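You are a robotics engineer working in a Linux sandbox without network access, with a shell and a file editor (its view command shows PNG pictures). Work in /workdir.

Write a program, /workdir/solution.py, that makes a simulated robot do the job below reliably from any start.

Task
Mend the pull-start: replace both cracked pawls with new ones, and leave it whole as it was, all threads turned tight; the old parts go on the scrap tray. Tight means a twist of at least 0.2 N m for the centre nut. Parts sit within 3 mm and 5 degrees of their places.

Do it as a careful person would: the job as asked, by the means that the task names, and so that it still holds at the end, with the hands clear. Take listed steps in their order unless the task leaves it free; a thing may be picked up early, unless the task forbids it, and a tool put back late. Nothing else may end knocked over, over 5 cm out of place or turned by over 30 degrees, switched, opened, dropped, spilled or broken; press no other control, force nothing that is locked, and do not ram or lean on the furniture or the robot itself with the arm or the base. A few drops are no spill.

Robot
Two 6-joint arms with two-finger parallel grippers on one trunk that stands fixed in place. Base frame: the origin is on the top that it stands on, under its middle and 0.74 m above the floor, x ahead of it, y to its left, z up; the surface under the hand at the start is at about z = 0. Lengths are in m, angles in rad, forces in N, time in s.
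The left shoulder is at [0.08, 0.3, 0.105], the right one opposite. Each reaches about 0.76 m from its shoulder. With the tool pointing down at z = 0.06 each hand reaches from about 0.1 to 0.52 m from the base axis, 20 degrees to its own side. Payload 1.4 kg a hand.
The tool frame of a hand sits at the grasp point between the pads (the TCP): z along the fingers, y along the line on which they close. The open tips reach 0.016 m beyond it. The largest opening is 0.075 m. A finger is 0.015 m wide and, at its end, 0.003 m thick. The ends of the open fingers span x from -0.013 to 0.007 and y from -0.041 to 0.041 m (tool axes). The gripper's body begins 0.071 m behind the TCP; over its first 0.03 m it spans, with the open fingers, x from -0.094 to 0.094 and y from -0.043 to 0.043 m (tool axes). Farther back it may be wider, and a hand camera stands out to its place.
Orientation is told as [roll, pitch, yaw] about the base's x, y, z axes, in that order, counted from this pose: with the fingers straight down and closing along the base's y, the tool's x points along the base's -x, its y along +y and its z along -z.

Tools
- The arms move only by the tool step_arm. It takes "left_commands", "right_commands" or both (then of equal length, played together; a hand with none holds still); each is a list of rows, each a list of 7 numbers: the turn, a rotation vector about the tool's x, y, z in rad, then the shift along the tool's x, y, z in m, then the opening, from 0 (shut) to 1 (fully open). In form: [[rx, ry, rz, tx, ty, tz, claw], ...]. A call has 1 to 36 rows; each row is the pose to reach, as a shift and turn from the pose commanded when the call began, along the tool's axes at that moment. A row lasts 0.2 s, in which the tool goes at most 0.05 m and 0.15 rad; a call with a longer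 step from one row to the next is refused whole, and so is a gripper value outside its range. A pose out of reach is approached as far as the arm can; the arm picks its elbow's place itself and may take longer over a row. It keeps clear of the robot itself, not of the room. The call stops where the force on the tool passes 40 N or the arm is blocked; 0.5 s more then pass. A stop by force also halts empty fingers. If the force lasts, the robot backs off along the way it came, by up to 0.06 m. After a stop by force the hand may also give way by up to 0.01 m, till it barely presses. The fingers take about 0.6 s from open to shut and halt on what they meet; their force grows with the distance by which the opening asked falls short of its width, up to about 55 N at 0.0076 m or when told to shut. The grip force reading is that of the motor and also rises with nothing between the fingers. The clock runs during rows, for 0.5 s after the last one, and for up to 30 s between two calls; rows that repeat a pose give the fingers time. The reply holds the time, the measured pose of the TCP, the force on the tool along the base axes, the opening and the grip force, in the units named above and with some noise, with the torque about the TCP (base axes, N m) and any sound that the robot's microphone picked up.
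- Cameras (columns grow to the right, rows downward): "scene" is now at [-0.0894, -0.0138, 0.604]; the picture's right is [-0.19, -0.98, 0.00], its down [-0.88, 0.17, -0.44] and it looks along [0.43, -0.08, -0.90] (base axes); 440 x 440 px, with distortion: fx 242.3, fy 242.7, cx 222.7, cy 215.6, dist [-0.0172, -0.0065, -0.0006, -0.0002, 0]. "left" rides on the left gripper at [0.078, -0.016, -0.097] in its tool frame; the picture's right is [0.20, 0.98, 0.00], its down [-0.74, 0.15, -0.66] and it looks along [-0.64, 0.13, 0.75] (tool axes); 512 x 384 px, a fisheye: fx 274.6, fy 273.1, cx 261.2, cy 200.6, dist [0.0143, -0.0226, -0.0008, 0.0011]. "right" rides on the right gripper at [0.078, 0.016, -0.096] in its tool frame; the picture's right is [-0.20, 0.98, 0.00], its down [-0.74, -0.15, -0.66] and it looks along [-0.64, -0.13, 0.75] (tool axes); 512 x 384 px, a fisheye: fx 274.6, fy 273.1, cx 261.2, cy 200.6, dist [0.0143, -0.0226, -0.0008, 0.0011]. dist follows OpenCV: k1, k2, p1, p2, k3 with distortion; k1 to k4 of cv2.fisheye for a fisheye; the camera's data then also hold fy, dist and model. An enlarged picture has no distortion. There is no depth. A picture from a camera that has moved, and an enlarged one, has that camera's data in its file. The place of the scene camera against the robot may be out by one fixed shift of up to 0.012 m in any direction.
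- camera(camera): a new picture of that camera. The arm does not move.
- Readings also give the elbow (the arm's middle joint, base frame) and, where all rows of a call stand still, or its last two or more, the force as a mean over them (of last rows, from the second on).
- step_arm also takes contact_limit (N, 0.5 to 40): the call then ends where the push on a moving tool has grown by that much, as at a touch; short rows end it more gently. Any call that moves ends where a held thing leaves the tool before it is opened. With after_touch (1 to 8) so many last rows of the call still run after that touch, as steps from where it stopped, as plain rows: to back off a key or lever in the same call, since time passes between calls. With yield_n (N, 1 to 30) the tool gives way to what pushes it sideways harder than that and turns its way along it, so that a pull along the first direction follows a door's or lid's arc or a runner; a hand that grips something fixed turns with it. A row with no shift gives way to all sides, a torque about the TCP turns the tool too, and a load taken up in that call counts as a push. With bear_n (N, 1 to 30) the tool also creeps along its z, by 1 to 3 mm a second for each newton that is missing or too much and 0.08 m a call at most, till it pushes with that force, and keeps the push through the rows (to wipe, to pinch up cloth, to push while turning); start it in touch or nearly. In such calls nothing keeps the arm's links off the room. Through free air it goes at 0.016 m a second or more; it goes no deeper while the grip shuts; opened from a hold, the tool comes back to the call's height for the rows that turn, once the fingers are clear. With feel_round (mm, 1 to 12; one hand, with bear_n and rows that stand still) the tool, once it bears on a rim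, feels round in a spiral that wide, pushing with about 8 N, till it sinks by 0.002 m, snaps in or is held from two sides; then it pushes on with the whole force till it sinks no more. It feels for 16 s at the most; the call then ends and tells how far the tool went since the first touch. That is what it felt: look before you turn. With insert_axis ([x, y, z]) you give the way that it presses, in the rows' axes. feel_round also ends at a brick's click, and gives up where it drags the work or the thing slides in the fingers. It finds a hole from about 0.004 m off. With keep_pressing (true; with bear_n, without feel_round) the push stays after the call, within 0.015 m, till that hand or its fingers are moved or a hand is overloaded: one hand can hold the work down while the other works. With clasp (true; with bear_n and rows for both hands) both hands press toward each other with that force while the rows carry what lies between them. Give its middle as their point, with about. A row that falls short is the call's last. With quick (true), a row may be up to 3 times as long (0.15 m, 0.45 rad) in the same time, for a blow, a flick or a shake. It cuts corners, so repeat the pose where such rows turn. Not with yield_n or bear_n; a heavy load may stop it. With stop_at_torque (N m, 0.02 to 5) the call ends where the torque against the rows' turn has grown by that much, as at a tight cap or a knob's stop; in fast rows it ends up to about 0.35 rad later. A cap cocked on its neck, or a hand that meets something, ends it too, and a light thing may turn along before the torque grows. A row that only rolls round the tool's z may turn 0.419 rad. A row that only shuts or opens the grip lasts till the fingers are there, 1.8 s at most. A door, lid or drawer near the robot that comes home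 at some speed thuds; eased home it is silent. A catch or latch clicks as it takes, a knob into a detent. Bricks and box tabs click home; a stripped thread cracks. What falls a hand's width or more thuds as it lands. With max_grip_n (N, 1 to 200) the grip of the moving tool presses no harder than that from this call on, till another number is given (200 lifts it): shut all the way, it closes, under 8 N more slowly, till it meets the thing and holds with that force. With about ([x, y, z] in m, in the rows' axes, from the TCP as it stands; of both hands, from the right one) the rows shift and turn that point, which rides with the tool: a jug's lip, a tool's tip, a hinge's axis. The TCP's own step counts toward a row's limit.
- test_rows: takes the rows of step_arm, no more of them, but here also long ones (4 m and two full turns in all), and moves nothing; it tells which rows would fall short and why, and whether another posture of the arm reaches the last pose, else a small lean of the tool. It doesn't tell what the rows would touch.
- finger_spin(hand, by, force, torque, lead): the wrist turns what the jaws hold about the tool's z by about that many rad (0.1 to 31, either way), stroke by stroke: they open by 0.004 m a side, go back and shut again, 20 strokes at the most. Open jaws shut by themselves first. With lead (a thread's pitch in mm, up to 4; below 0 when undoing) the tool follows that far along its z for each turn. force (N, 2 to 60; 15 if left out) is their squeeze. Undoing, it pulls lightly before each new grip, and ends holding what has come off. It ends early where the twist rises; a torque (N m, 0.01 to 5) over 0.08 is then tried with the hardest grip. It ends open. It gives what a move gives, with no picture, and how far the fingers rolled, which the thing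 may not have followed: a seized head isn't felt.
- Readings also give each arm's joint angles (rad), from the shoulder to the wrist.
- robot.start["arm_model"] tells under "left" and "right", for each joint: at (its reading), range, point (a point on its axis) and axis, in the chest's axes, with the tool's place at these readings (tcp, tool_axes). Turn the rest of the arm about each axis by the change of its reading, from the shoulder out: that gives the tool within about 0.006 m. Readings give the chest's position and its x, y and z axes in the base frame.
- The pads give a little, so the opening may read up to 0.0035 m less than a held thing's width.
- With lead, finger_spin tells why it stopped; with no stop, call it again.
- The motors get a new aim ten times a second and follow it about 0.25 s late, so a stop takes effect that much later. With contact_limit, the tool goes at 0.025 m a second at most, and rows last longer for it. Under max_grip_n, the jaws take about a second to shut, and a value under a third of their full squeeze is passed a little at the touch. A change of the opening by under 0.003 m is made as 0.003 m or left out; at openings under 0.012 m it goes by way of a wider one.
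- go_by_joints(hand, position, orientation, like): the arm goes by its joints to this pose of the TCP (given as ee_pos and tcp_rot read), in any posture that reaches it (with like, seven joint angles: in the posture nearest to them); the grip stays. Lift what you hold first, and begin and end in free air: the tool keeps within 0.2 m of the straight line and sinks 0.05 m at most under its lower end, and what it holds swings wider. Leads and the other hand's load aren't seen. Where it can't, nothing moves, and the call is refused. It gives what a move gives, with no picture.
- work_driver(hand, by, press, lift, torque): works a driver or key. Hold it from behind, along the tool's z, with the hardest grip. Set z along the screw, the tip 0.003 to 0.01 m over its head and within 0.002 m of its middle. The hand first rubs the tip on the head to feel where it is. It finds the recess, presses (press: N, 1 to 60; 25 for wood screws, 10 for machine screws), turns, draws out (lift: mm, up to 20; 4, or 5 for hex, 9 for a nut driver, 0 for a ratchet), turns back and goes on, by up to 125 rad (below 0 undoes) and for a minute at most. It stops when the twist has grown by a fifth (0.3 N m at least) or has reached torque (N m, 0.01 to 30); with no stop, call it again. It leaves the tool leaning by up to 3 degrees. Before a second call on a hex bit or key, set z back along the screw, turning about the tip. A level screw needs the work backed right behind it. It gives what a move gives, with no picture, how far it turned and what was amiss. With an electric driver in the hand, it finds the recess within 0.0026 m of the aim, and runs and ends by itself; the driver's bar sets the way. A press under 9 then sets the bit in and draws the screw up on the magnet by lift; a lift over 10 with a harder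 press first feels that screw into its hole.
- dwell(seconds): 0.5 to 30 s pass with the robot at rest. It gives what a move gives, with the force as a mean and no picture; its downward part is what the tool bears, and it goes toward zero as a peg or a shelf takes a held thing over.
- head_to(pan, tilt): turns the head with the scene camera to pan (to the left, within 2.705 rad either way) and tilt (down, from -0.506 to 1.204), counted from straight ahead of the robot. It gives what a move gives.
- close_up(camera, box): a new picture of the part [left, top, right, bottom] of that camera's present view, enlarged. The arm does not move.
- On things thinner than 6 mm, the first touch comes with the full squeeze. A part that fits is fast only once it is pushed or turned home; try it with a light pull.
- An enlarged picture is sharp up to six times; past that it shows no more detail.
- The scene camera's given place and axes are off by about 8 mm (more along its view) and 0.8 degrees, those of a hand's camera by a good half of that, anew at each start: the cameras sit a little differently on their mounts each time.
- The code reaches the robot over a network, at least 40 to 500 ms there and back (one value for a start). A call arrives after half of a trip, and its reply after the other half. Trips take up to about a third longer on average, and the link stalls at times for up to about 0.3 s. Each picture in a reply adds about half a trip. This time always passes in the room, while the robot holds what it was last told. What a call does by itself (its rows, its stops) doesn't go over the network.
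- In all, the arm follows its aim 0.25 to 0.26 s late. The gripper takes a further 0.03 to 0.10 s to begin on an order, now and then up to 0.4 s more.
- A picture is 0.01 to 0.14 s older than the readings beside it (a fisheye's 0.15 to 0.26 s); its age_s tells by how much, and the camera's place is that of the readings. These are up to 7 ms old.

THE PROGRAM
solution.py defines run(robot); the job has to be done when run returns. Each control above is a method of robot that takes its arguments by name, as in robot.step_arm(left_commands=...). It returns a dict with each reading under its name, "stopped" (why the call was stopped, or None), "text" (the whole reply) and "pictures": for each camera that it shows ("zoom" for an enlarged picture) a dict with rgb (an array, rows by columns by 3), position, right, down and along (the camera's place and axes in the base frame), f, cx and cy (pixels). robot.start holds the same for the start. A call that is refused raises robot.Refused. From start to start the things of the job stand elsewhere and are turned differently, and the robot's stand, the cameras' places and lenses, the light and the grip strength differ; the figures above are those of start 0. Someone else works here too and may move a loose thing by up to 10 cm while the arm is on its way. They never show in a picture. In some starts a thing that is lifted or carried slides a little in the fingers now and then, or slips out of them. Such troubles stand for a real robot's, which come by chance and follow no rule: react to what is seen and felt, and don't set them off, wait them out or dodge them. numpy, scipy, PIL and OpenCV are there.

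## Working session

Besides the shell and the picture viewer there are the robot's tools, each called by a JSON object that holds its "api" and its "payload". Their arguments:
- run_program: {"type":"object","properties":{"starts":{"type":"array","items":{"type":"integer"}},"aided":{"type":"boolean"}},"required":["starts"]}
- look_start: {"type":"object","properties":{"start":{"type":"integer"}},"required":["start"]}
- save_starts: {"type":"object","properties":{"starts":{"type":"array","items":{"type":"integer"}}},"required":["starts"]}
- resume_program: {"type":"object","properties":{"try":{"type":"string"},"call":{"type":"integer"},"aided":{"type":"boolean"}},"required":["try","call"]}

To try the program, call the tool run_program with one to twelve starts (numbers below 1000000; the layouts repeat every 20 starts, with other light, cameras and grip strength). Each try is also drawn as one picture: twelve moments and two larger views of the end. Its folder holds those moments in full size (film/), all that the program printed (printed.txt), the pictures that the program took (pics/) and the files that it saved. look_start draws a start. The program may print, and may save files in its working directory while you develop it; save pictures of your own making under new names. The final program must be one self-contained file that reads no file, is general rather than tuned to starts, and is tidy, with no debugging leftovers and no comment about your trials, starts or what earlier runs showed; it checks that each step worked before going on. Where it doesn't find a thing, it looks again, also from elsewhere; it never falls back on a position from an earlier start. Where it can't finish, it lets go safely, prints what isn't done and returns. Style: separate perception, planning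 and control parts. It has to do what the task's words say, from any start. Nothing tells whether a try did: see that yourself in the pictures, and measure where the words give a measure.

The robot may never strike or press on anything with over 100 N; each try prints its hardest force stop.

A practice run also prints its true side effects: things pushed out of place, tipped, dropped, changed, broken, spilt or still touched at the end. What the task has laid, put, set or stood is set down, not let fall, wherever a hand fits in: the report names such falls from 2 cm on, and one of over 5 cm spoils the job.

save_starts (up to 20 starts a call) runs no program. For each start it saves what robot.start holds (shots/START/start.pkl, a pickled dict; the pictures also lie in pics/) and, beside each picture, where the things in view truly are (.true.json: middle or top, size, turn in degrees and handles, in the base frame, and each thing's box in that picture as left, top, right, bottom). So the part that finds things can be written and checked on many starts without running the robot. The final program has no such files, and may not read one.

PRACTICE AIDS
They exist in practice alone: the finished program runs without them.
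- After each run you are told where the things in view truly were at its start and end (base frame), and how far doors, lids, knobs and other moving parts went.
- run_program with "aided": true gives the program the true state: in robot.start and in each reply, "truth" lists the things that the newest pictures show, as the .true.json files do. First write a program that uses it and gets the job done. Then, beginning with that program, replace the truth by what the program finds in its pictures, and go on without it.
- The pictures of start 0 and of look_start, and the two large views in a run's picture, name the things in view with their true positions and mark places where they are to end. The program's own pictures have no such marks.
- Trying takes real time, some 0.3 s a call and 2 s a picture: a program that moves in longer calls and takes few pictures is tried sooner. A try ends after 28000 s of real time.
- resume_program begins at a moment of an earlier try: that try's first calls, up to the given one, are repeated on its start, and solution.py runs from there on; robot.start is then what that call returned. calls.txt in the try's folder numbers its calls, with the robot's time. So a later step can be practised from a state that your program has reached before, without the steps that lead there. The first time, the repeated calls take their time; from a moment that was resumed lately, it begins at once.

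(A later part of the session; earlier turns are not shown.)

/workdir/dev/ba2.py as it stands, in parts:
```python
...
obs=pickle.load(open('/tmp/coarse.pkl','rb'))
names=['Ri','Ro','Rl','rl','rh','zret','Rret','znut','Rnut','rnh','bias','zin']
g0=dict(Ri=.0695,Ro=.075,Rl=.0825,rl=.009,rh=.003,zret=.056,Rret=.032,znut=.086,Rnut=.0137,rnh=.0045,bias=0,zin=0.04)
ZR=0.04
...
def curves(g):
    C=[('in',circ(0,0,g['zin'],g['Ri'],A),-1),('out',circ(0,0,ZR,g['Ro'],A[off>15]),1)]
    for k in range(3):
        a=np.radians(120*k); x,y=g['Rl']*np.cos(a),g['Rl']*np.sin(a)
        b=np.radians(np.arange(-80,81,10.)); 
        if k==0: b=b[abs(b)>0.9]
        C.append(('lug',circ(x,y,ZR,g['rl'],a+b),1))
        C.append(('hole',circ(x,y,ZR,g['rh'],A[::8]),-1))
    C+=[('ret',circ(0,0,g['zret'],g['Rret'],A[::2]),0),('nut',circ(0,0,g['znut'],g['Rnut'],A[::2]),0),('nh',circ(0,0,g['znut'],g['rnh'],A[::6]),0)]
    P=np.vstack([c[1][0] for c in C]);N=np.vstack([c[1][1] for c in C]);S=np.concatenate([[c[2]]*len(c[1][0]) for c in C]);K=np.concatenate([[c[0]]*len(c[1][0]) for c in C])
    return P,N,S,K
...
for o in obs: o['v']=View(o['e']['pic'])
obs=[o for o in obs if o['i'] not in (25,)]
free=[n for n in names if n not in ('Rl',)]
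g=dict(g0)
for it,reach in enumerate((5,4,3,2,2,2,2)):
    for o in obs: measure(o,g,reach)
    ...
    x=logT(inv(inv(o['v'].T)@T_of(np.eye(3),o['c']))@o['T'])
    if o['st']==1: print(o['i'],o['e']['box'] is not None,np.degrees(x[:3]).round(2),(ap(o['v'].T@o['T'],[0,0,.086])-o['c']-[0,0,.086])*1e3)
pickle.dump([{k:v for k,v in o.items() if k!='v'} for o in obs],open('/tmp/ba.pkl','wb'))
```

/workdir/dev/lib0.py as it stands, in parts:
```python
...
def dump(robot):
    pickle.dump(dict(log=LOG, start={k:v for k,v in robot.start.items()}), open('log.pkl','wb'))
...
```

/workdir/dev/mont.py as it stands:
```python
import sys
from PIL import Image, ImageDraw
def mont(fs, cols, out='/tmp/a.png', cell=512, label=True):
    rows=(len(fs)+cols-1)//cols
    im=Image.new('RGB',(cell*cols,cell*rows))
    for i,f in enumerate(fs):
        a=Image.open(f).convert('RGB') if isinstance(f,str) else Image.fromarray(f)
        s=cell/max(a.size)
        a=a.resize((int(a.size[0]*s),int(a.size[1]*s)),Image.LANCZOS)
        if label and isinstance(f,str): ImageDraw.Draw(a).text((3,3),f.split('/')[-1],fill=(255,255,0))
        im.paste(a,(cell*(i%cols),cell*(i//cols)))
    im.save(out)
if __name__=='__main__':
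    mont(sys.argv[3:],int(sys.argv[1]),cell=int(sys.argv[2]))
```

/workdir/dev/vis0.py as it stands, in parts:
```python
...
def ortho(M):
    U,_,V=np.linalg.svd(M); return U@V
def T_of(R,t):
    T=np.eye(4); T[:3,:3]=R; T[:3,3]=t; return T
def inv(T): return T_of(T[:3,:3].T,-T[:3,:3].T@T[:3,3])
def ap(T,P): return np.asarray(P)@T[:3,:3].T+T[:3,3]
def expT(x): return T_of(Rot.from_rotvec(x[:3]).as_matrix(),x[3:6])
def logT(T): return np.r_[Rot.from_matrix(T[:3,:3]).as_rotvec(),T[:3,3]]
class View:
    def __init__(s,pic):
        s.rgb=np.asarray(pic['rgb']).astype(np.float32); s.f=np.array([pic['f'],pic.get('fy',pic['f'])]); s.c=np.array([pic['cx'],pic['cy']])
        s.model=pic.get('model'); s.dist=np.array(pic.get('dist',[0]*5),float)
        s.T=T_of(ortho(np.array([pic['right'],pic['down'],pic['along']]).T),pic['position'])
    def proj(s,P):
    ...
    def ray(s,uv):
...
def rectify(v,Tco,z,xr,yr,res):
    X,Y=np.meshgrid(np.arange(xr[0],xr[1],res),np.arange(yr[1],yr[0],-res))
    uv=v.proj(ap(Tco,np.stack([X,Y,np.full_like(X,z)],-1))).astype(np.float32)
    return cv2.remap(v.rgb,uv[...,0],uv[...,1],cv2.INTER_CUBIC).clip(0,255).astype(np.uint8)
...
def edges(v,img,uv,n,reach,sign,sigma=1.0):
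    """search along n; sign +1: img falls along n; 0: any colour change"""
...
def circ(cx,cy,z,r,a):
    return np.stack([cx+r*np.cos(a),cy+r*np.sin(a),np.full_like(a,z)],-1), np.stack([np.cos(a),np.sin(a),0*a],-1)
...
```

```bash
cd /workdir; cat > dev/cmp2.py <<'EOF'
import sys; sys.path.insert(0,'/workdir/dev')
from vis0 import *
import json
from PIL import Image
def load(f):
    p=json.load(open(f+'.json')); p['rgb']=np.array(Image.open(f+'.png').convert('RGB')); return View(p)
def cmp(a,b):
    h,w=b.rgb.shape[:2]
    U,V=np.meshgrid(np.arange(w*1.),np.arange(h*1.))
    uv=a.proj(b.ray(np.stack([U,V],-1))).astype(np.float32)
    A=cv2.remap(a.rgb,uv[...,0],uv[...,1],cv2.INTER_CUBIC).mean(2);B=b.rgb.mean(2)
    k=b.f[0]/a.f[0]
    A=cv2.GaussianBlur(A,(0,0),1.0*k);B=cv2.GaussianBlur(B,(0,0),1.3*k)
    mask=((uv[...,1]>3)&(uv[...,1]<a.rgb.shape[0]-3)&(uv[...,0]>3)&(uv[...,0]<a.rgb.shape[1]-3)).astype(np.uint8)
    cc,W=cv2.findTransformECC(B,A,np.eye(2,3,dtype=np.float32),cv2.MOTION_TRANSLATION,(3,100,1e-6),mask,1)
    print(round(k,2),round(cc,4),W[:,2], W[:,2]/k)
p='runs/004_start1/pics/'
cmp(load(p+'006_left'),load(p+'007_zoom'));cmp(load(p+'006_left'),load(p+'008_zoom'));cmp(load(p+'007_zoom'),load(p+'008_zoom'))
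p='runs/003_start1/pics/'
for i in (1,2,3,6,7): cmp(load(p+'000_scene'),load(p+f'00{i}_zoom'))
cmp(load(p+'001_zoom'),load(p+'002_zoom'))
for st in (1,2,3):
    d=pickle.load(open(f'runs/005_start{st}/log.pkl','rb'))['log']
    cmp(View(d[34]['pic']),View(d[36]['pic']));cmp(View(d[35]['pic']),View(d[36]['pic']))
    print({k:v for k,v in d[36]['pic'].items() if k in('f','fy','cx','cy','dist')})
for i in range(0,20,3):
    s=pickle.load(open(f'shots/{i}/start.pkl','rb'))['pictures']
    print([(s[c]['f'],s[c]['cx'],s[c]['cy']) for c in s])
EOF
python3 dev/cmp2.py
```

```text
1.64 0.9955 [-0.7543 -0.6526] [-0.4599 -0.3979]
3.76 0.9922 [-2.114  -2.3522] [-0.5616 -0.6249]
2.3 0.9986 [-0.6692 -0.7979] [-0.2916 -0.3477]
2.9 0.9934 [-0.9012 -0.8268] [-0.3109 -0.2852]
5.76 0.9944 [-2.6063 -2.1703] [-0.4521 -0.3765]
5.81 0.9918 [-1.9281 -2.0855] [-0.3318 -0.3588]
5.93 0.9673 [-1.7909 -2.1978] [-0.302  -0.3706]
4.87 0.985 [-1.9844 -1.9181] [-0.4077 -0.3941]
1.99 0.9952 [-0.5359 -0.4683] [-0.2695 -0.2355]
5.76 0.9884 [-1.7806 -1.3225] [-0.309  -0.2295]
2.79 0.9978 [-0.6592 -0.1478] [-0.236  -0.0529]
{'f': 1582.3, 'cx': 275.3, 'cy': 421.7}
5.76 0.9888 [-2.3112 -2.336 ] [-0.4011 -0.4054]
2.79 0.998 [-0.7324 -0.2997] [-0.2622 -0.1073]
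{'f': 1582.3, 'cx': 275.3, 'cy': 421.7}
5.76 0.9902 [-2.0564  3.4891] [-0.3569  0.6055]
2.79 0.9986 [-0.9058  0.8227] [-0.3243  0.2945]
{'f': 1582.3, 'cx': 275.3, 'cy': 421.7}
[(242.3, 222.7, 215.6), (274.6, 261.2, 200.6), (274.6, 261.2, 200.6)]
[(226.2, 222.7, 215.6), (274.6, 261.2, 200.6), (274.6, 261.2, 200.6)]
[(209.7, 222.7, 215.6), (274.6, 261.2, 200.6), (274.6, 261.2, 200.6)]
[(239.0, 222.7, 215.6), (274.6, 261.2, 200.6), (274.6, 261.2, 200.6)]
[(200.8, 222.7, 215.6), (274.6, 261.2, 200.6), (274.6, 261.2, 200.6)]
[(233.1, 222.7, 215.6), (274.6, 261.2, 200.6), (274.6, 261.2, 200.6)]
[(243.8, 222.7, 215.6), (274.6, 261.2, 200.6), (274.6, 261.2, 200.6)]
```

```bash
cd /workdir; sed -i "s/s.c=np.array(\[pic\['cx'\],pic\['cy'\]\])/s.c=np.array([pic['cx'],pic['cy']])-0.5/" dev/vis0.py
sed -i "s/obs=\[o for o in obs if o\['i'\] not in (25,)\]/obs=[o for o in obs if o['i'] not in (25,16,22,23,17)]/; s/n not in ('Rl',)/n not in ('Ro',)/; s/Ri=.0695,Ro=.075,Rl=.0825,rl=.009/Ri=.07,Ro=.076,Rl=.084,rl=.0082/; s/zret=.056/zret=.0605/; s/znut=.086/znut=.091/; s/    if o\['st'\]==1: print/    if o['st']==1 and o['i']<5: print/; s/(5,4,3,2,2,2,2)/(6,5,4,3,2,2,2,2)/" dev/ba2.py; python3 dev/ba2.py | tail -21
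cat > dev/avg.py <<'EOF'
import sys; sys.path.insert(0,'/workdir/dev')
from vis0 import *
from mont import mont
obs=pickle.load(open('/tmp/ba.pkl','rb'))
ims=[]
for a in (0,120,240):
    Tl=expT(np.r_[0,0,np.radians(a),0,0,0])
    S=np.median([rectify(View(o['e']['pic']),o['T']@Tl,0.04,(.062,.102),(-.02,.02),0.00008) for o in obs if o['e']['box'] and o['st']==2],0).astype(np.uint8)
    for (x,r) in ((0,.076),(0,.07),(.084,.0082),(.084,.003)): 
        for t in np.radians(np.arange(0,360,4 if x else 1)): cv2.circle(S,(int((x+r*np.cos(t)-.062)/.00008),int((.02-r*np.sin(t))/.00008)),1,(255,0,0),-1)
    ims.append(S)
mont(ims,3,cell=500)
EOF
python3 dev/avg.py
```

```text
{'Ri': 70.13, 'Ro': 76.0, 'Rl': 84.23, 'rl': 8.17, 'rh': 2.89, 'zret': 60.69, 'Rret': 31.99, 'znut': 90.92, 'Rnut': 14.01, 'rnh': 4.29, 'bias': 0.25, 'zin': 40.91}
{'Ri': 70.13, 'Ro': 76.0, 'Rl': 84.23, 'rl': 8.16, 'rh': 2.89, 'zret': 60.69, 'Rret': 31.99, 'znut': 90.92, 'Rnut': 14.01, 'rnh': 4.29, 'bias': 0.25, 'zin': 40.91}
0 in 4007 0.003 0.102
0 out 2409 0.018 0.134
0 lug 839 -0.128 0.587
0 hole 674 0.093 0.198
0 ret 1896 -0.042 0.296
0 nut 1065 0.018 0.36
0 nh 342 0.044 0.301
1 in 2758 0.003 0.111
1 out 1656 0.016 0.153
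1 lug 587 -0.135 0.745
1 hole 475 -0.022 0.225
1 ret 1272 0.033 0.39
1 nut 737 -0.005 0.37
1 nh 231 -0.021 0.33
0 False [-0.64  3.09 -1.75] [-3.124   1.0192 -4.5871]
1 False [-0.77  2.9  -1.69] [-0.5327  1.0983 -4.5623]
2 True [-0.83  2.73 -1.61] [-0.5875  1.2568 -4.25  ]
3 False [-1.29  2.64 -1.35] [ 0.5458  1.6293 -3.7809]
4 True [-1.21  2.49 -1.36] [ 0.4058  1.8095 -3.4974]
```

View /tmp/a.png

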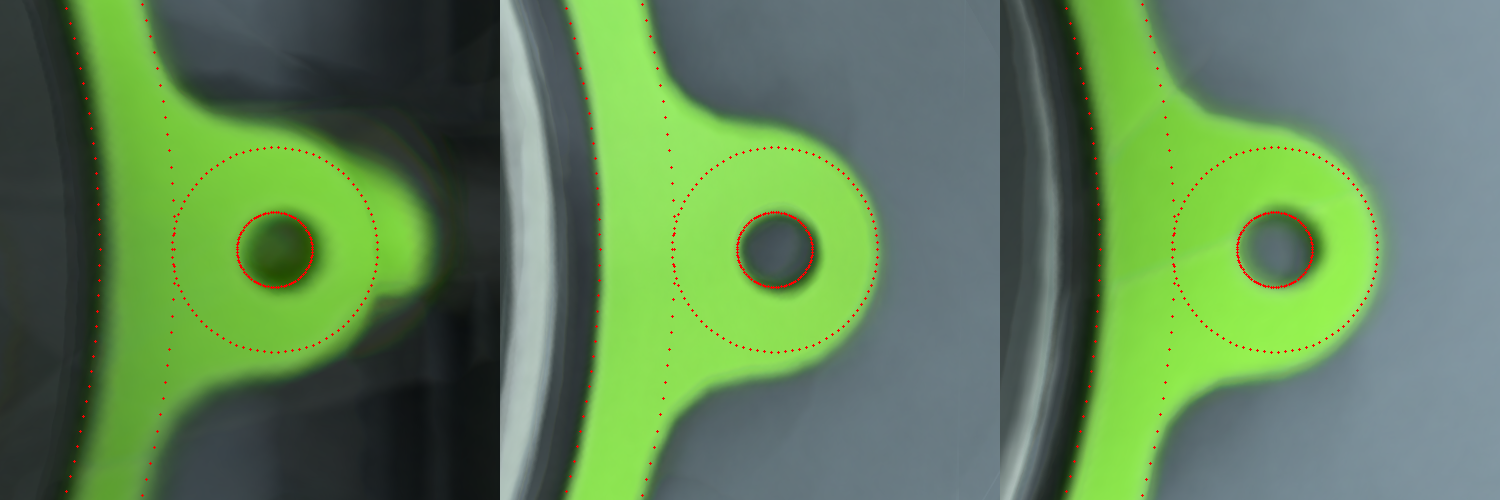

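```bash
cd /workdir; python3 - <<'EOF'
import re
s=open('dev/ba2.py').read()
s=s.replace("'bias','zin']","'bias','zin','Rl2']").replace("rl=.0082","rl=.0098,Rl2=.0823").replace("circ(x,y,ZR,g['rl'],a+b)","circ(x*g['Rl2']/g['Rl'],y*g['Rl2']/g['Rl'],ZR,g['rl'],a+b)")
s=s.replace("b=b[abs(b)>0.9]","b=b[abs(b)>1.1]")
open('dev/ba2.py','w').write(s)
EOF
python3 dev/ba2.py | tail -20 | head -15
python3 -c "
import pickle,sys,numpy as np
sys.path.insert(0,'dev')
from mont import mont
d2=pickle.load(open('runs/005_start2/log.pkl','rb'))['log']
g=lambda a:(255*(a/255.)**0.6).astype(np.uint8)
a=d2[27]['pic']['rgb']
mont([g(a),g(d2[31]['pic']['rgb']),g(d2[36]['pic']['rgb'])],3,cell=560)
print([d2[i]['w'] for i in range(26,37)])
"
```

```text
{'Ri': 70.06, 'Ro': 76.0, 'Rl': 84.3, 'rl': 9.94, 'Rl2': 82.19, 'rh': 2.88, 'zret': 60.65, 'Rret': 31.98, 'znut': 90.84, 'Rnut': 14.0, 'rnh': 4.29, 'bias': 0.18, 'zin': 40.85}
0 in 4008 0.006 0.103
0 out 2408 -0.008 0.13
0 lug 800 0.045 0.148
0 hole 675 0.109 0.192
0 ret 1896 -0.045 0.297
0 nut 1062 0.019 0.36
0 nh 342 0.055 0.298
1 in 2758 -0.003 0.115
1 out 1655 0.029 0.15
1 lug 613 -0.019 0.148
1 hole 475 -0.054 0.202
1 ret 1272 0.04 0.389
1 nut 739 -0.002 0.384
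1 nh 232 -0.035 0.321
[0.0752, 0.0752, 0.0448, 0.0448, 0.028, 0.028, 0.0128, 0.0128, 0.0, 0.0, 0.0]
```

View /tmp/a.png

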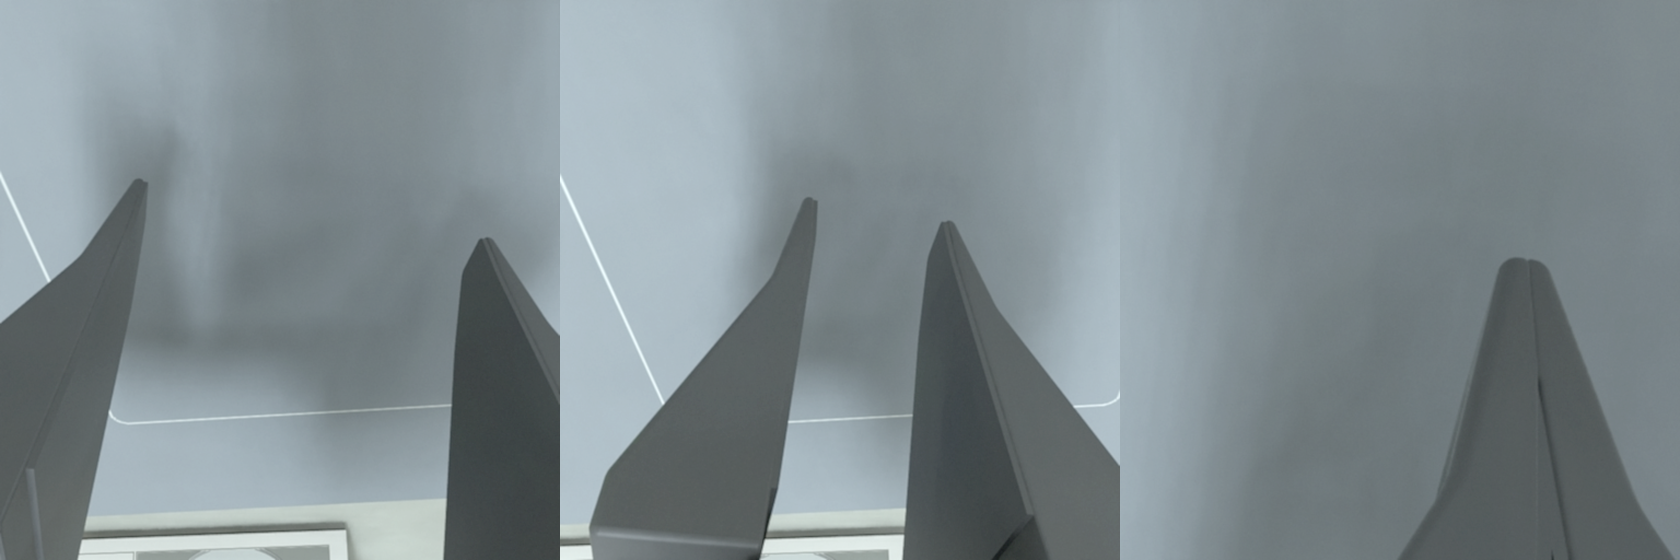

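```bash
cd /workdir; cat > dev/fing1.py <<'EOF'
import sys; sys.path.insert(0,'/workdir/dev')
from vis0 import *
from skimage import measure
EOF
python3 dev/fing1.py 2>&1 | tail -1; python3 -c "import matplotlib; print(matplotlib.__version__)" 2>&1 | tail -1
cat > dev/fing1.py <<'EOF'
import sys; sys.path.insert(0,'/workdir/dev')
from vis0 import *
from mont import mont
from scipy import ndimage as ni
def sil(v):
    g=cv2.GaussianBlur(v.rgb.mean(2),(0,0),0.7)
    big=cv2.resize(g,None,fx=4,fy=4,interpolation=cv2.INTER_CUBIC)
    lo=ni.minimum_filter(big,33);hi=ni.maximum_filter(big,33)
    thr=np.percentile(g[-60:],30)*0.5+np.percentile(g[:200],8)*0.5
    t=np.where(hi-lo>0.3*hi,(hi+lo)/2,thr)
    m=(big<t).astype(np.uint8)
    cs,_=cv2.findContours(m,cv2.RETR_EXTERNAL,cv2.CHAIN_APPROX_NONE)
    cs=sorted(cs,key=lambda c:-cv2.contourArea(c))[:2]
    cs=sorted(cs,key=lambda c:c[:,0,0].mean())
    out=[]
    for c in cs:
        c=(c[:,0]+0.5)/4-0.5; c=ni.gaussian_filter1d(c,3,axis=0,mode='wrap')
        t=np.roll(c,-3,0)-np.roll(c,3,0); n=np.stack([-t[:,1],t[:,0]],1); n/=np.linalg.norm(n,axis=1,keepdims=True)+1e-9
        d,s=edges(v,g,c,n,1.5,0); out.append((c+n*d[:,None])[s>1.5])
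    return out
res={}
canvas=np.full((900,1500,3),255,np.uint8)
for st in (1,2,3):
    d=pickle.load(open(f'runs/005_start{st}/log.pkl','rb'))['log']
    A=[]
    for i in (27,29,31,33):
        e=d[i];v=View(e['pic']);Ttc=inv(T_of(e['R'],e['p']))@v.T
        for sg,c in zip((-1,1),sil(v)):
            r=v.ray(c)@Ttc[:3,:3].T
            P=Ttc[:3,3]+r*((0.007-Ttc[0,3])/r[:,0])[:,None]
            top=P[:,2].max(); near=abs(P[:,2]-(top-0.0015))<0.0003
            ymid=(P[near,1].max()+P[near,1].min())/2
            A.append((sg,e['w'],np.array([0.007,ymid,top])-Ttc[:3,3],r,P[near,1].max()-P[near,1].min()))
    def f(x):
        o=[]
        for sg,w,dr,_,_ in A:
            q=np.array([.007,sg*(w/2+x[4]),.016])-x[:3]; dr=Rot.from_rotvec([x[3]*-.64,x[3]*.13,x[3]*.75]).apply(dr)
            o+=list(np.cross(dr/np.linalg.norm(dr),q))
        return np.array(o)*1e3
    s=least_squares(f,np.r_[Ttc[:3,3],0,0.001]);x=s.x
    print(st,'nominal',Ttc[:3,3]*1e3,'offset',(x[:3]-Ttc[:3,3])*1e3,np.degrees(x[3]),x[4]*1e3,'rms',s.fun.std(),[round(a[4]*1e3,2) for a in A])
    Rr=Rot.from_rotvec([x[3]*-.64,x[3]*.13,x[3]*.75])
    for k,(sg,w,dr,r,_) in enumerate(A):
        r=Rr.apply(r);o=x[:3]
        P=o+r*((sg*w/2-o[1])/r[:,1])[:,None]   # onto pad plane
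        Q=o+r*((0.007-o[0])/r[:,0])[:,None]
        col=[(255,0,0),(0,160,0),(0,0,255)][st-1]
        if sg==1 and k<4:
            for p in P: cv2.circle(canvas,(int(400+p[0]*1e4),int(700+p[2]*1e4)),1,col,-1)
        for p in Q: cv2.circle(canvas,(int(1050+(p[1]-sg*w/2)*sg*1e4),int(700+p[2]*1e4)),0,col if sg==1 else (0,0,0),-1)
        res[st,k]=(sg,w,P,Q)
for x in range(0,1500,50): cv2.line(canvas,(x,0),(x,899),(200,200,200) if x not in(400,1050) else (0,0,0))
for y in range(0,900,50): cv2.line(canvas,(0,y),(1499,y),(200,200,200) if y!=700 else (0,0,0))
cv2.imwrite('/tmp/a.png',canvas[...,::-1]); pickle.dump(res,open('/tmp/fing.pkl','wb'))
EOF
python3 dev/fing1.py
```

```text
ModuleNotFoundError: No module named 'skimage'
ModuleNotFoundError: No module named 'matplotlib'
1 nominal [ 77.5881 -16.1081 -96.1656] offset [-67.3971  15.569  107.8198] 0.7272716570788459 -19.08866503776878 rms 6.389493997018721 [np.float64(3.28), np.float64(3.84), np.float64(2.45), np.float64(49.52), np.float64(0.35), np.float64(33.0), np.float64(0.38), np.float64(18.49)]
2 nominal [ 77.2481 -16.2369 -96.3146] offset [-66.1099  15.2319 106.0774] 3.046974013199334 -18.19248651019562 rms 6.385442802727705 [np.float64(3.04), np.float64(3.87), np.float64(2.93), np.float64(3.61), np.float64(0.33), np.float64(32.38), np.float64(0.33), np.float64(18.23)]
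3 nominal [ 79.1206 -16.2731 -96.3317] offset [-44.8039  10.8186  68.8329] -4.739727681443466 -11.882233808459537 rms 4.885916513096521 [np.float64(3.34), np.float64(3.88), np.float64(3.01), np.float64(3.57), np.float64(2.93), np.float64(3.42), np.float64(3.01), np.float64(0.0)]
```

View /tmp/a.png

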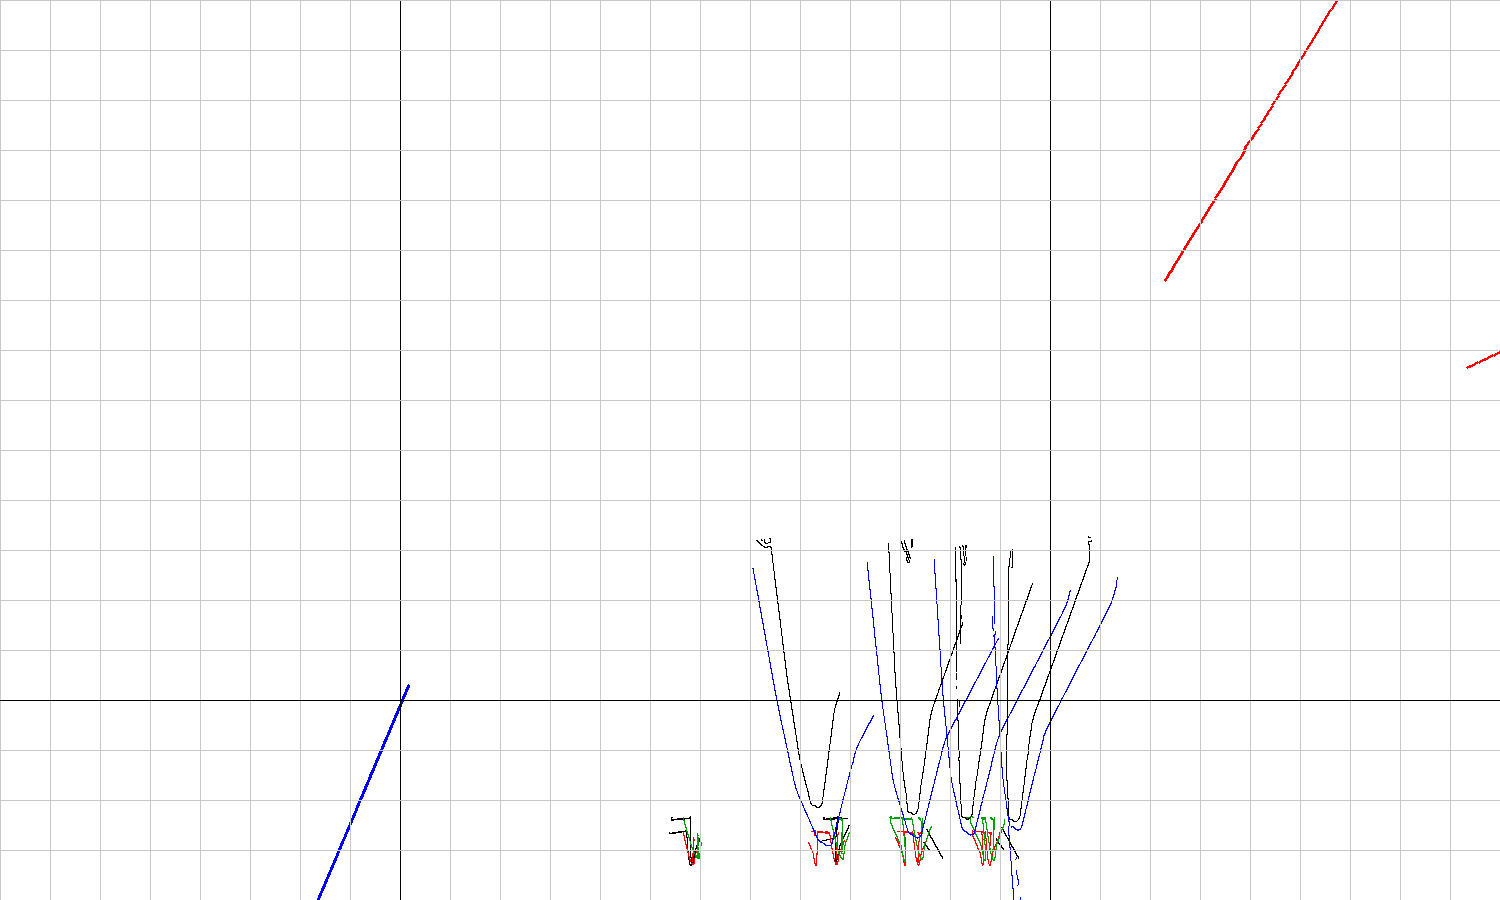

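```bash
cd /workdir; python3 - <<'EOF'
s=open('dev/fing1.py').read()
s=s.replace("    def f(x):","    A=[a for a in A if 0.0025<a[4]<0.0042]\n    def f(x):").replace("for st in (1,2,3)","for st in (2,3)").replace("if sg==1 and k<4","if sg==1")
open('dev/fing1.py','w').write(s)
EOF
python3 dev/fing1.py
```

```text
2 nominal [ 77.2481 -16.2369 -96.3146] offset [ 5.3881 -7.651  -3.1626] 0.2063552115370589 1.9427146585404491 rms 0.08054515264628487 [np.float64(3.04), np.float64(3.87), np.float64(2.93), np.float64(3.61)]
3 nominal [ 79.1206 -16.2731 -96.3317] offset [1.3021 0.649  4.2111] -0.4126360081134485 1.3611229919778092 rms 0.06588084502471453 [np.float64(3.34), np.float64(3.88), np.float64(3.01), np.float64(3.57), np.float64(2.93), np.float64(3.42), np.float64(3.01)]
```

View /tmp/a.png

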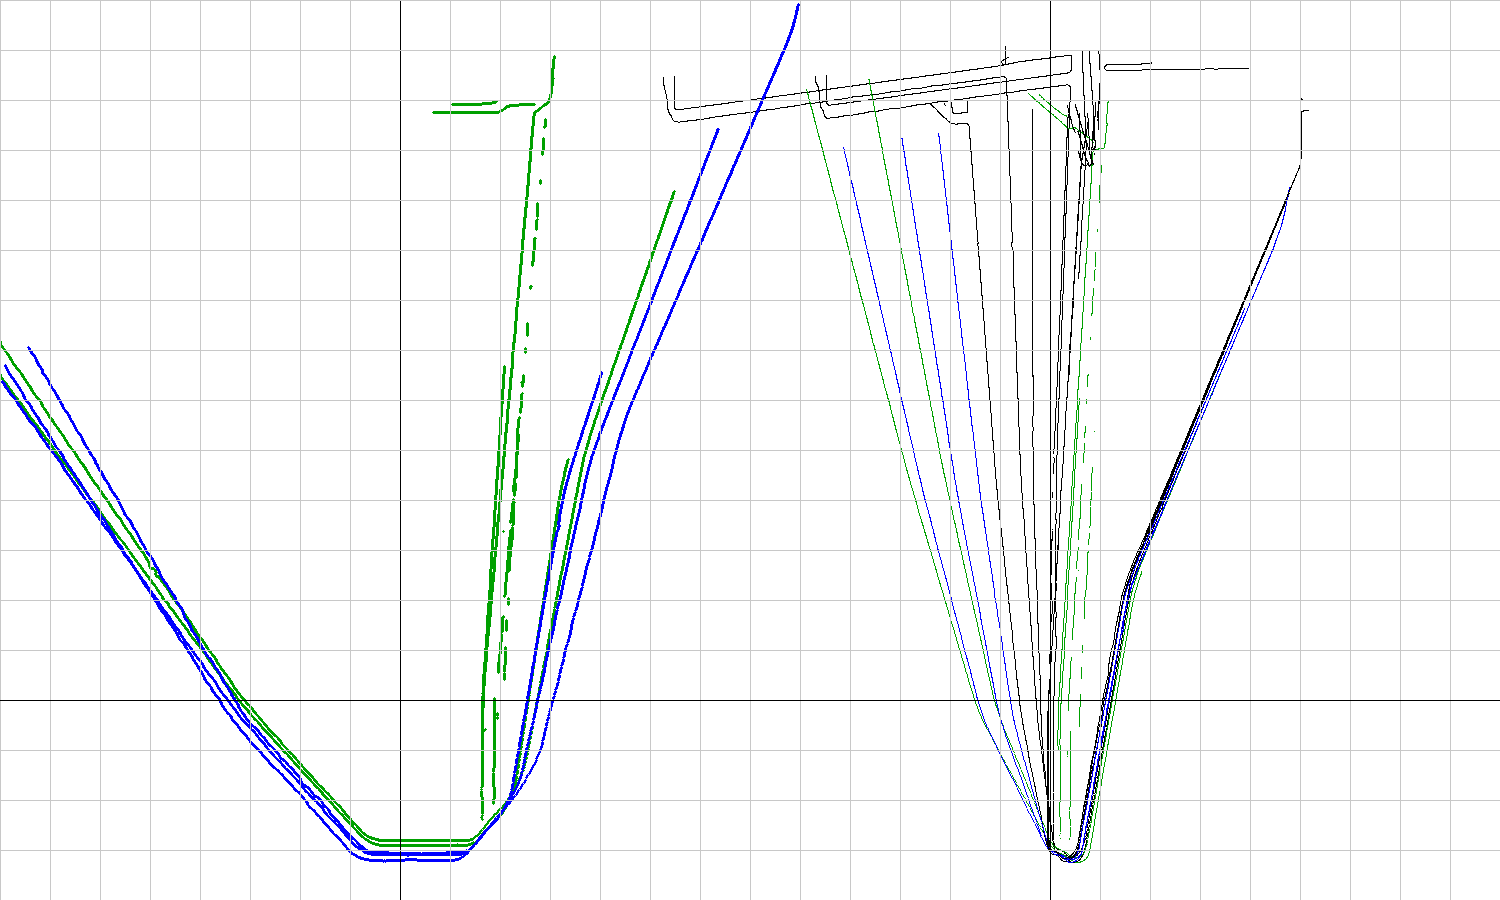

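```bash
cd /workdir; cat > dev/kin1.py <<'EOF'
import sys; sys.path.insert(0,'/workdir/dev')
from vis0 import *
J=[0,1,3,4,5,6]
class Kin:
    def __init__(s,start,side):
        m=start['arm_model'][side]; c=np.array(start['chest position'])
        s.q0=np.array(m['at'])[J]; s.pt=np.array(m['point'])[J]+c; s.ax=np.array(m['axis'])[J]; s.ax/=np.linalg.norm(s.ax,axis=1,keepdims=True)
        s.T0=T_of(ortho(np.array(m['tool_axes']).T),np.array(m['tcp'])+c); s.rng=np.array(m['range'])[J]
    def fk(s,q,full=False):
        T=np.eye(4);P=[];A=[]
        for p,a,d in zip(s.pt,s.ax,q-s.q0):
            P.append(ap(T,p));A.append(T[:3,:3]@a)
            R=Rot.from_rotvec(a*d).as_matrix();T=T@T_of(R,p-R@p)
        T=T@s.T0
        return (T,np.array(P),np.array(A)) if full else T
    def jac(s,q):
        T,P,A=s.fk(q,True); return T,np.vstack([A.T,np.cross(A,T[:3,3]-P).T])
    def ik(s,G,q):
        for _ in range(20):
            T,Jm=s.jac(q); e=np.r_[Rot.from_matrix(G[:3,:3]@T[:3,:3].T).as_rotvec(),G[:3,3]-T[:3,3]]
            q=q+np.linalg.solve(Jm,e)
        return q
if __name__=='__main__':
  obs=pickle.load(open('/tmp/ba.pkl','rb'))
  for st in (1,2,3):
    D=pickle.load(open(f'runs/005_start{st}/log.pkl','rb')); K=Kin(D['start'],'left')
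    O=[o for o in obs if o['st']==st and o['e']['box'] is None]
    err=np.array([logT(inv(K.fk(o['e']['q'][J]))@T_of(o['e']['R'],o['e']['p'])) for o in O]); print('fk err',abs(err).max(0)*1e3)
    for o in O:
        e=o['e']; o['Tt']=T_of(e['R'],e['p']); o['q']=K.ik(o['Tt'],e['q'][J]); o['Ttc']=inv(o['Tt'])@View(e['pic']).T
        o['cam']=T_of(np.eye(3),np.array(o['c'])-[0,0,0.0048])@inv(o['T'])
        T,P,A=K.fk(o['q'],True)
        coms=[(P[1]+P[2])/2,(P[2]+P[3])/2,(P[3]+P[4])/2,P[5],ap(T,[-0.03,0,-0.1])];ms=[1.4,1.0,.45,.4,.8]
        o['tau']=np.array([sum(np.cross(c-P[j],[0,0,-9.81*m])@A[j] for c,m in list(zip(coms,ms))[max(0,j-1):]) for j in range(6)])
    print('Ttc spread',np.array([logT(inv(O[0]['Ttc'])@o['Ttc']) for o in O]).std(0)*1e3)
    for mode in (0,1,2):
        def f(x,pr=True):
            r=[]
            for o in O:
                dq=x[:6]+(x[12:18]*o['tau'] if mode>=1 else 0)
                C=K.fk(o['q']+dq)@inv(K.fk(o['q']))@o['Tt']@expT(x[6:12])@o['Ttc']
                if mode==2: C=expT(x[18:24])@C
                E=inv(C)@o['cam']; E=o['Ttc']@E@inv(o['Ttc']); r.append(logT(E)/[.003,.003,.003,.0005,.0005,.0005])
            r=np.array(r)
            return np.r_[r.ravel(),x[:6]/.03,x[6:9]/.008,x[9:12]/.005,x[12:18]/.02,x[18:21]/.01,x[21:]/.01] if pr else r
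        s=least_squares(f,np.zeros(24),loss='soft_l1');x=s.x;r=f(x,False)
        print(st,mode,'dq',np.degrees(x[:6]).round(2),'he',np.degrees(x[6:9]).round(2),(x[9:12]*1e3).round(1),'c',np.degrees(x[12:18]).round(2),'base',np.degrees(x[18:21]).round(2),(x[21:]*1e3).round(1),'\n     rms deg',np.degrees(r[:,:3].std(0)*.003).round(2),'mm',(r[:,3:].std(0)*.5).round(2))
    print(O[1]['tau'])
EOF
python3 dev/kin1.py
```

```text
fk err [2.2006 2.2961 2.0223 0.4345 0.5082 0.5768]
Ttc spread [0.7938 0.6597 0.5542 0.4543 0.3908 0.3286]
1 0 dq [ 1.59 -1.11  1.33 -1.68  2.15  3.03] he [-0.53 -0.08 -0.12] [ 0.7  1.8 -0.6] c [0. 0. 0. 0. 0. 0.] base [0. 0. 0.] [0. 0. 0.] 
     rms deg [0.11 0.19 0.15] mm [0.58 0.49 0.32]
1 1 dq [ 1.6  -1.44 -0.03 -1.44  2.15  3.04] he [-0.55 -0.03 -0.12] [1.  1.8 0.6] c [0.   0.05 0.21 0.93 0.61 0.22] base [0. 0. 0.] [0. 0. 0.] 
     rms deg [0.07 0.19 0.15] mm [0.6  0.45 0.3 ]
1 2 dq [ 0.37 -1.82 -0.01 -1.65  1.76  1.86] he [-0.54 -0.04 -0.1 ] [1.  1.1 0.9] c [0.   0.1  0.25 0.92 0.78 0.29] base [ 0.23 -0.33 -0.  ] [-2.9 -3.4 -0.5] 
     rms deg [0.06 0.06 0.15] mm [0.37 0.34 0.17]
[ 0.      7.1906  5.301  -0.0197  0.0006 -0.0002]
fk err [2.6563 3.5639 2.0344 0.4328 0.7588 0.5426]
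Ttc spread [0.8121 0.5826 0.8102 0.498  0.2656 0.2058]
2 0 dq [ 1.05 -1.6   1.99 -2.08  0.39  2.6 ] he [-0.31 -0.2  -0.08] [ 1.8 -6.9 -5.1] c [0. 0. 0. 0. 0. 0.] base [0. 0. 0.] [0. 0. 0.] 
     rms deg [0.11 0.22 0.19] mm [0.74 0.52 0.45]
2 1 dq [ 1.07 -2.19  1.12 -1.54  0.4   2.62] he [-0.32 -0.1  -0.08] [ 2.2 -6.8 -2.6] c [-0.    0.09  0.06  1.34  1.27  0.37] base [0. 0. 0.] [0. 0. 0.] 
     rms deg [0.08 0.2  0.18] mm [0.73 0.45 0.32]
2 2 dq [-0.04 -1.12  0.05 -1.28 -0.08  1.48] he [-0.34 -0.15 -0.05] [ 2.6 -7.5 -1.1] c [0.   0.1  0.04 1.32 0.93 0.42] base [ 0.29 -0.38  0.08] [-4.6 -0.3 -1.4] 
     rms deg [0.05 0.05 0.18] mm [0.3  0.32 0.14]
[ 0.      6.1656  5.288  -0.0247 -0.0106 -0.0008]
fk err [1.5699 2.5344 2.1194 0.5218 0.5798 0.5518]
Ttc spread [0.7828 0.7617 0.8949 0.4308 0.2866 0.2762]
3 0 dq [ 1.88 -2.42  3.36 -3.81  1.38  4.39] he [-0.15 -0.2  -0.13] [0.5 2.3 0.8] c [0. 0. 0. 0. 0. 0.] base [0. 0. 0.] [0. 0. 0.] 
     rms deg [2.08 1.04 1.3 ] mm [30.21 18.89 87.11]
3 1 dq [ 1.78  1.8   2.57 -3.32  1.23  4.31] he [-0.35  0.06 -0.13] [0.9 2.1 4.4] c [ 0.   -0.52  0.04 -0.81  2.37  0.39] base [0. 0. 0.] [0. 0. 0.] 
     rms deg [1.99 0.99 1.3 ] mm [30.05 19.08 86.33]
3 2 dq [ 0.73  3.95  0.25 -0.55  1.45  3.24] he [-0.32  0.04 -0.11] [ 0.3 -0.   3.6] c [-0.   -0.6  -0.33 -0.77  1.33  0.23] base [-0.25  0.11  0.03] [-8.2 -1.1 -9.6] 
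     rms deg [2.01 0.94 1.3 ] mm [30.02 18.53 86.41]
[ 0.      8.5837  5.2919 -0.0264 -0.0041 -0.0003]
```

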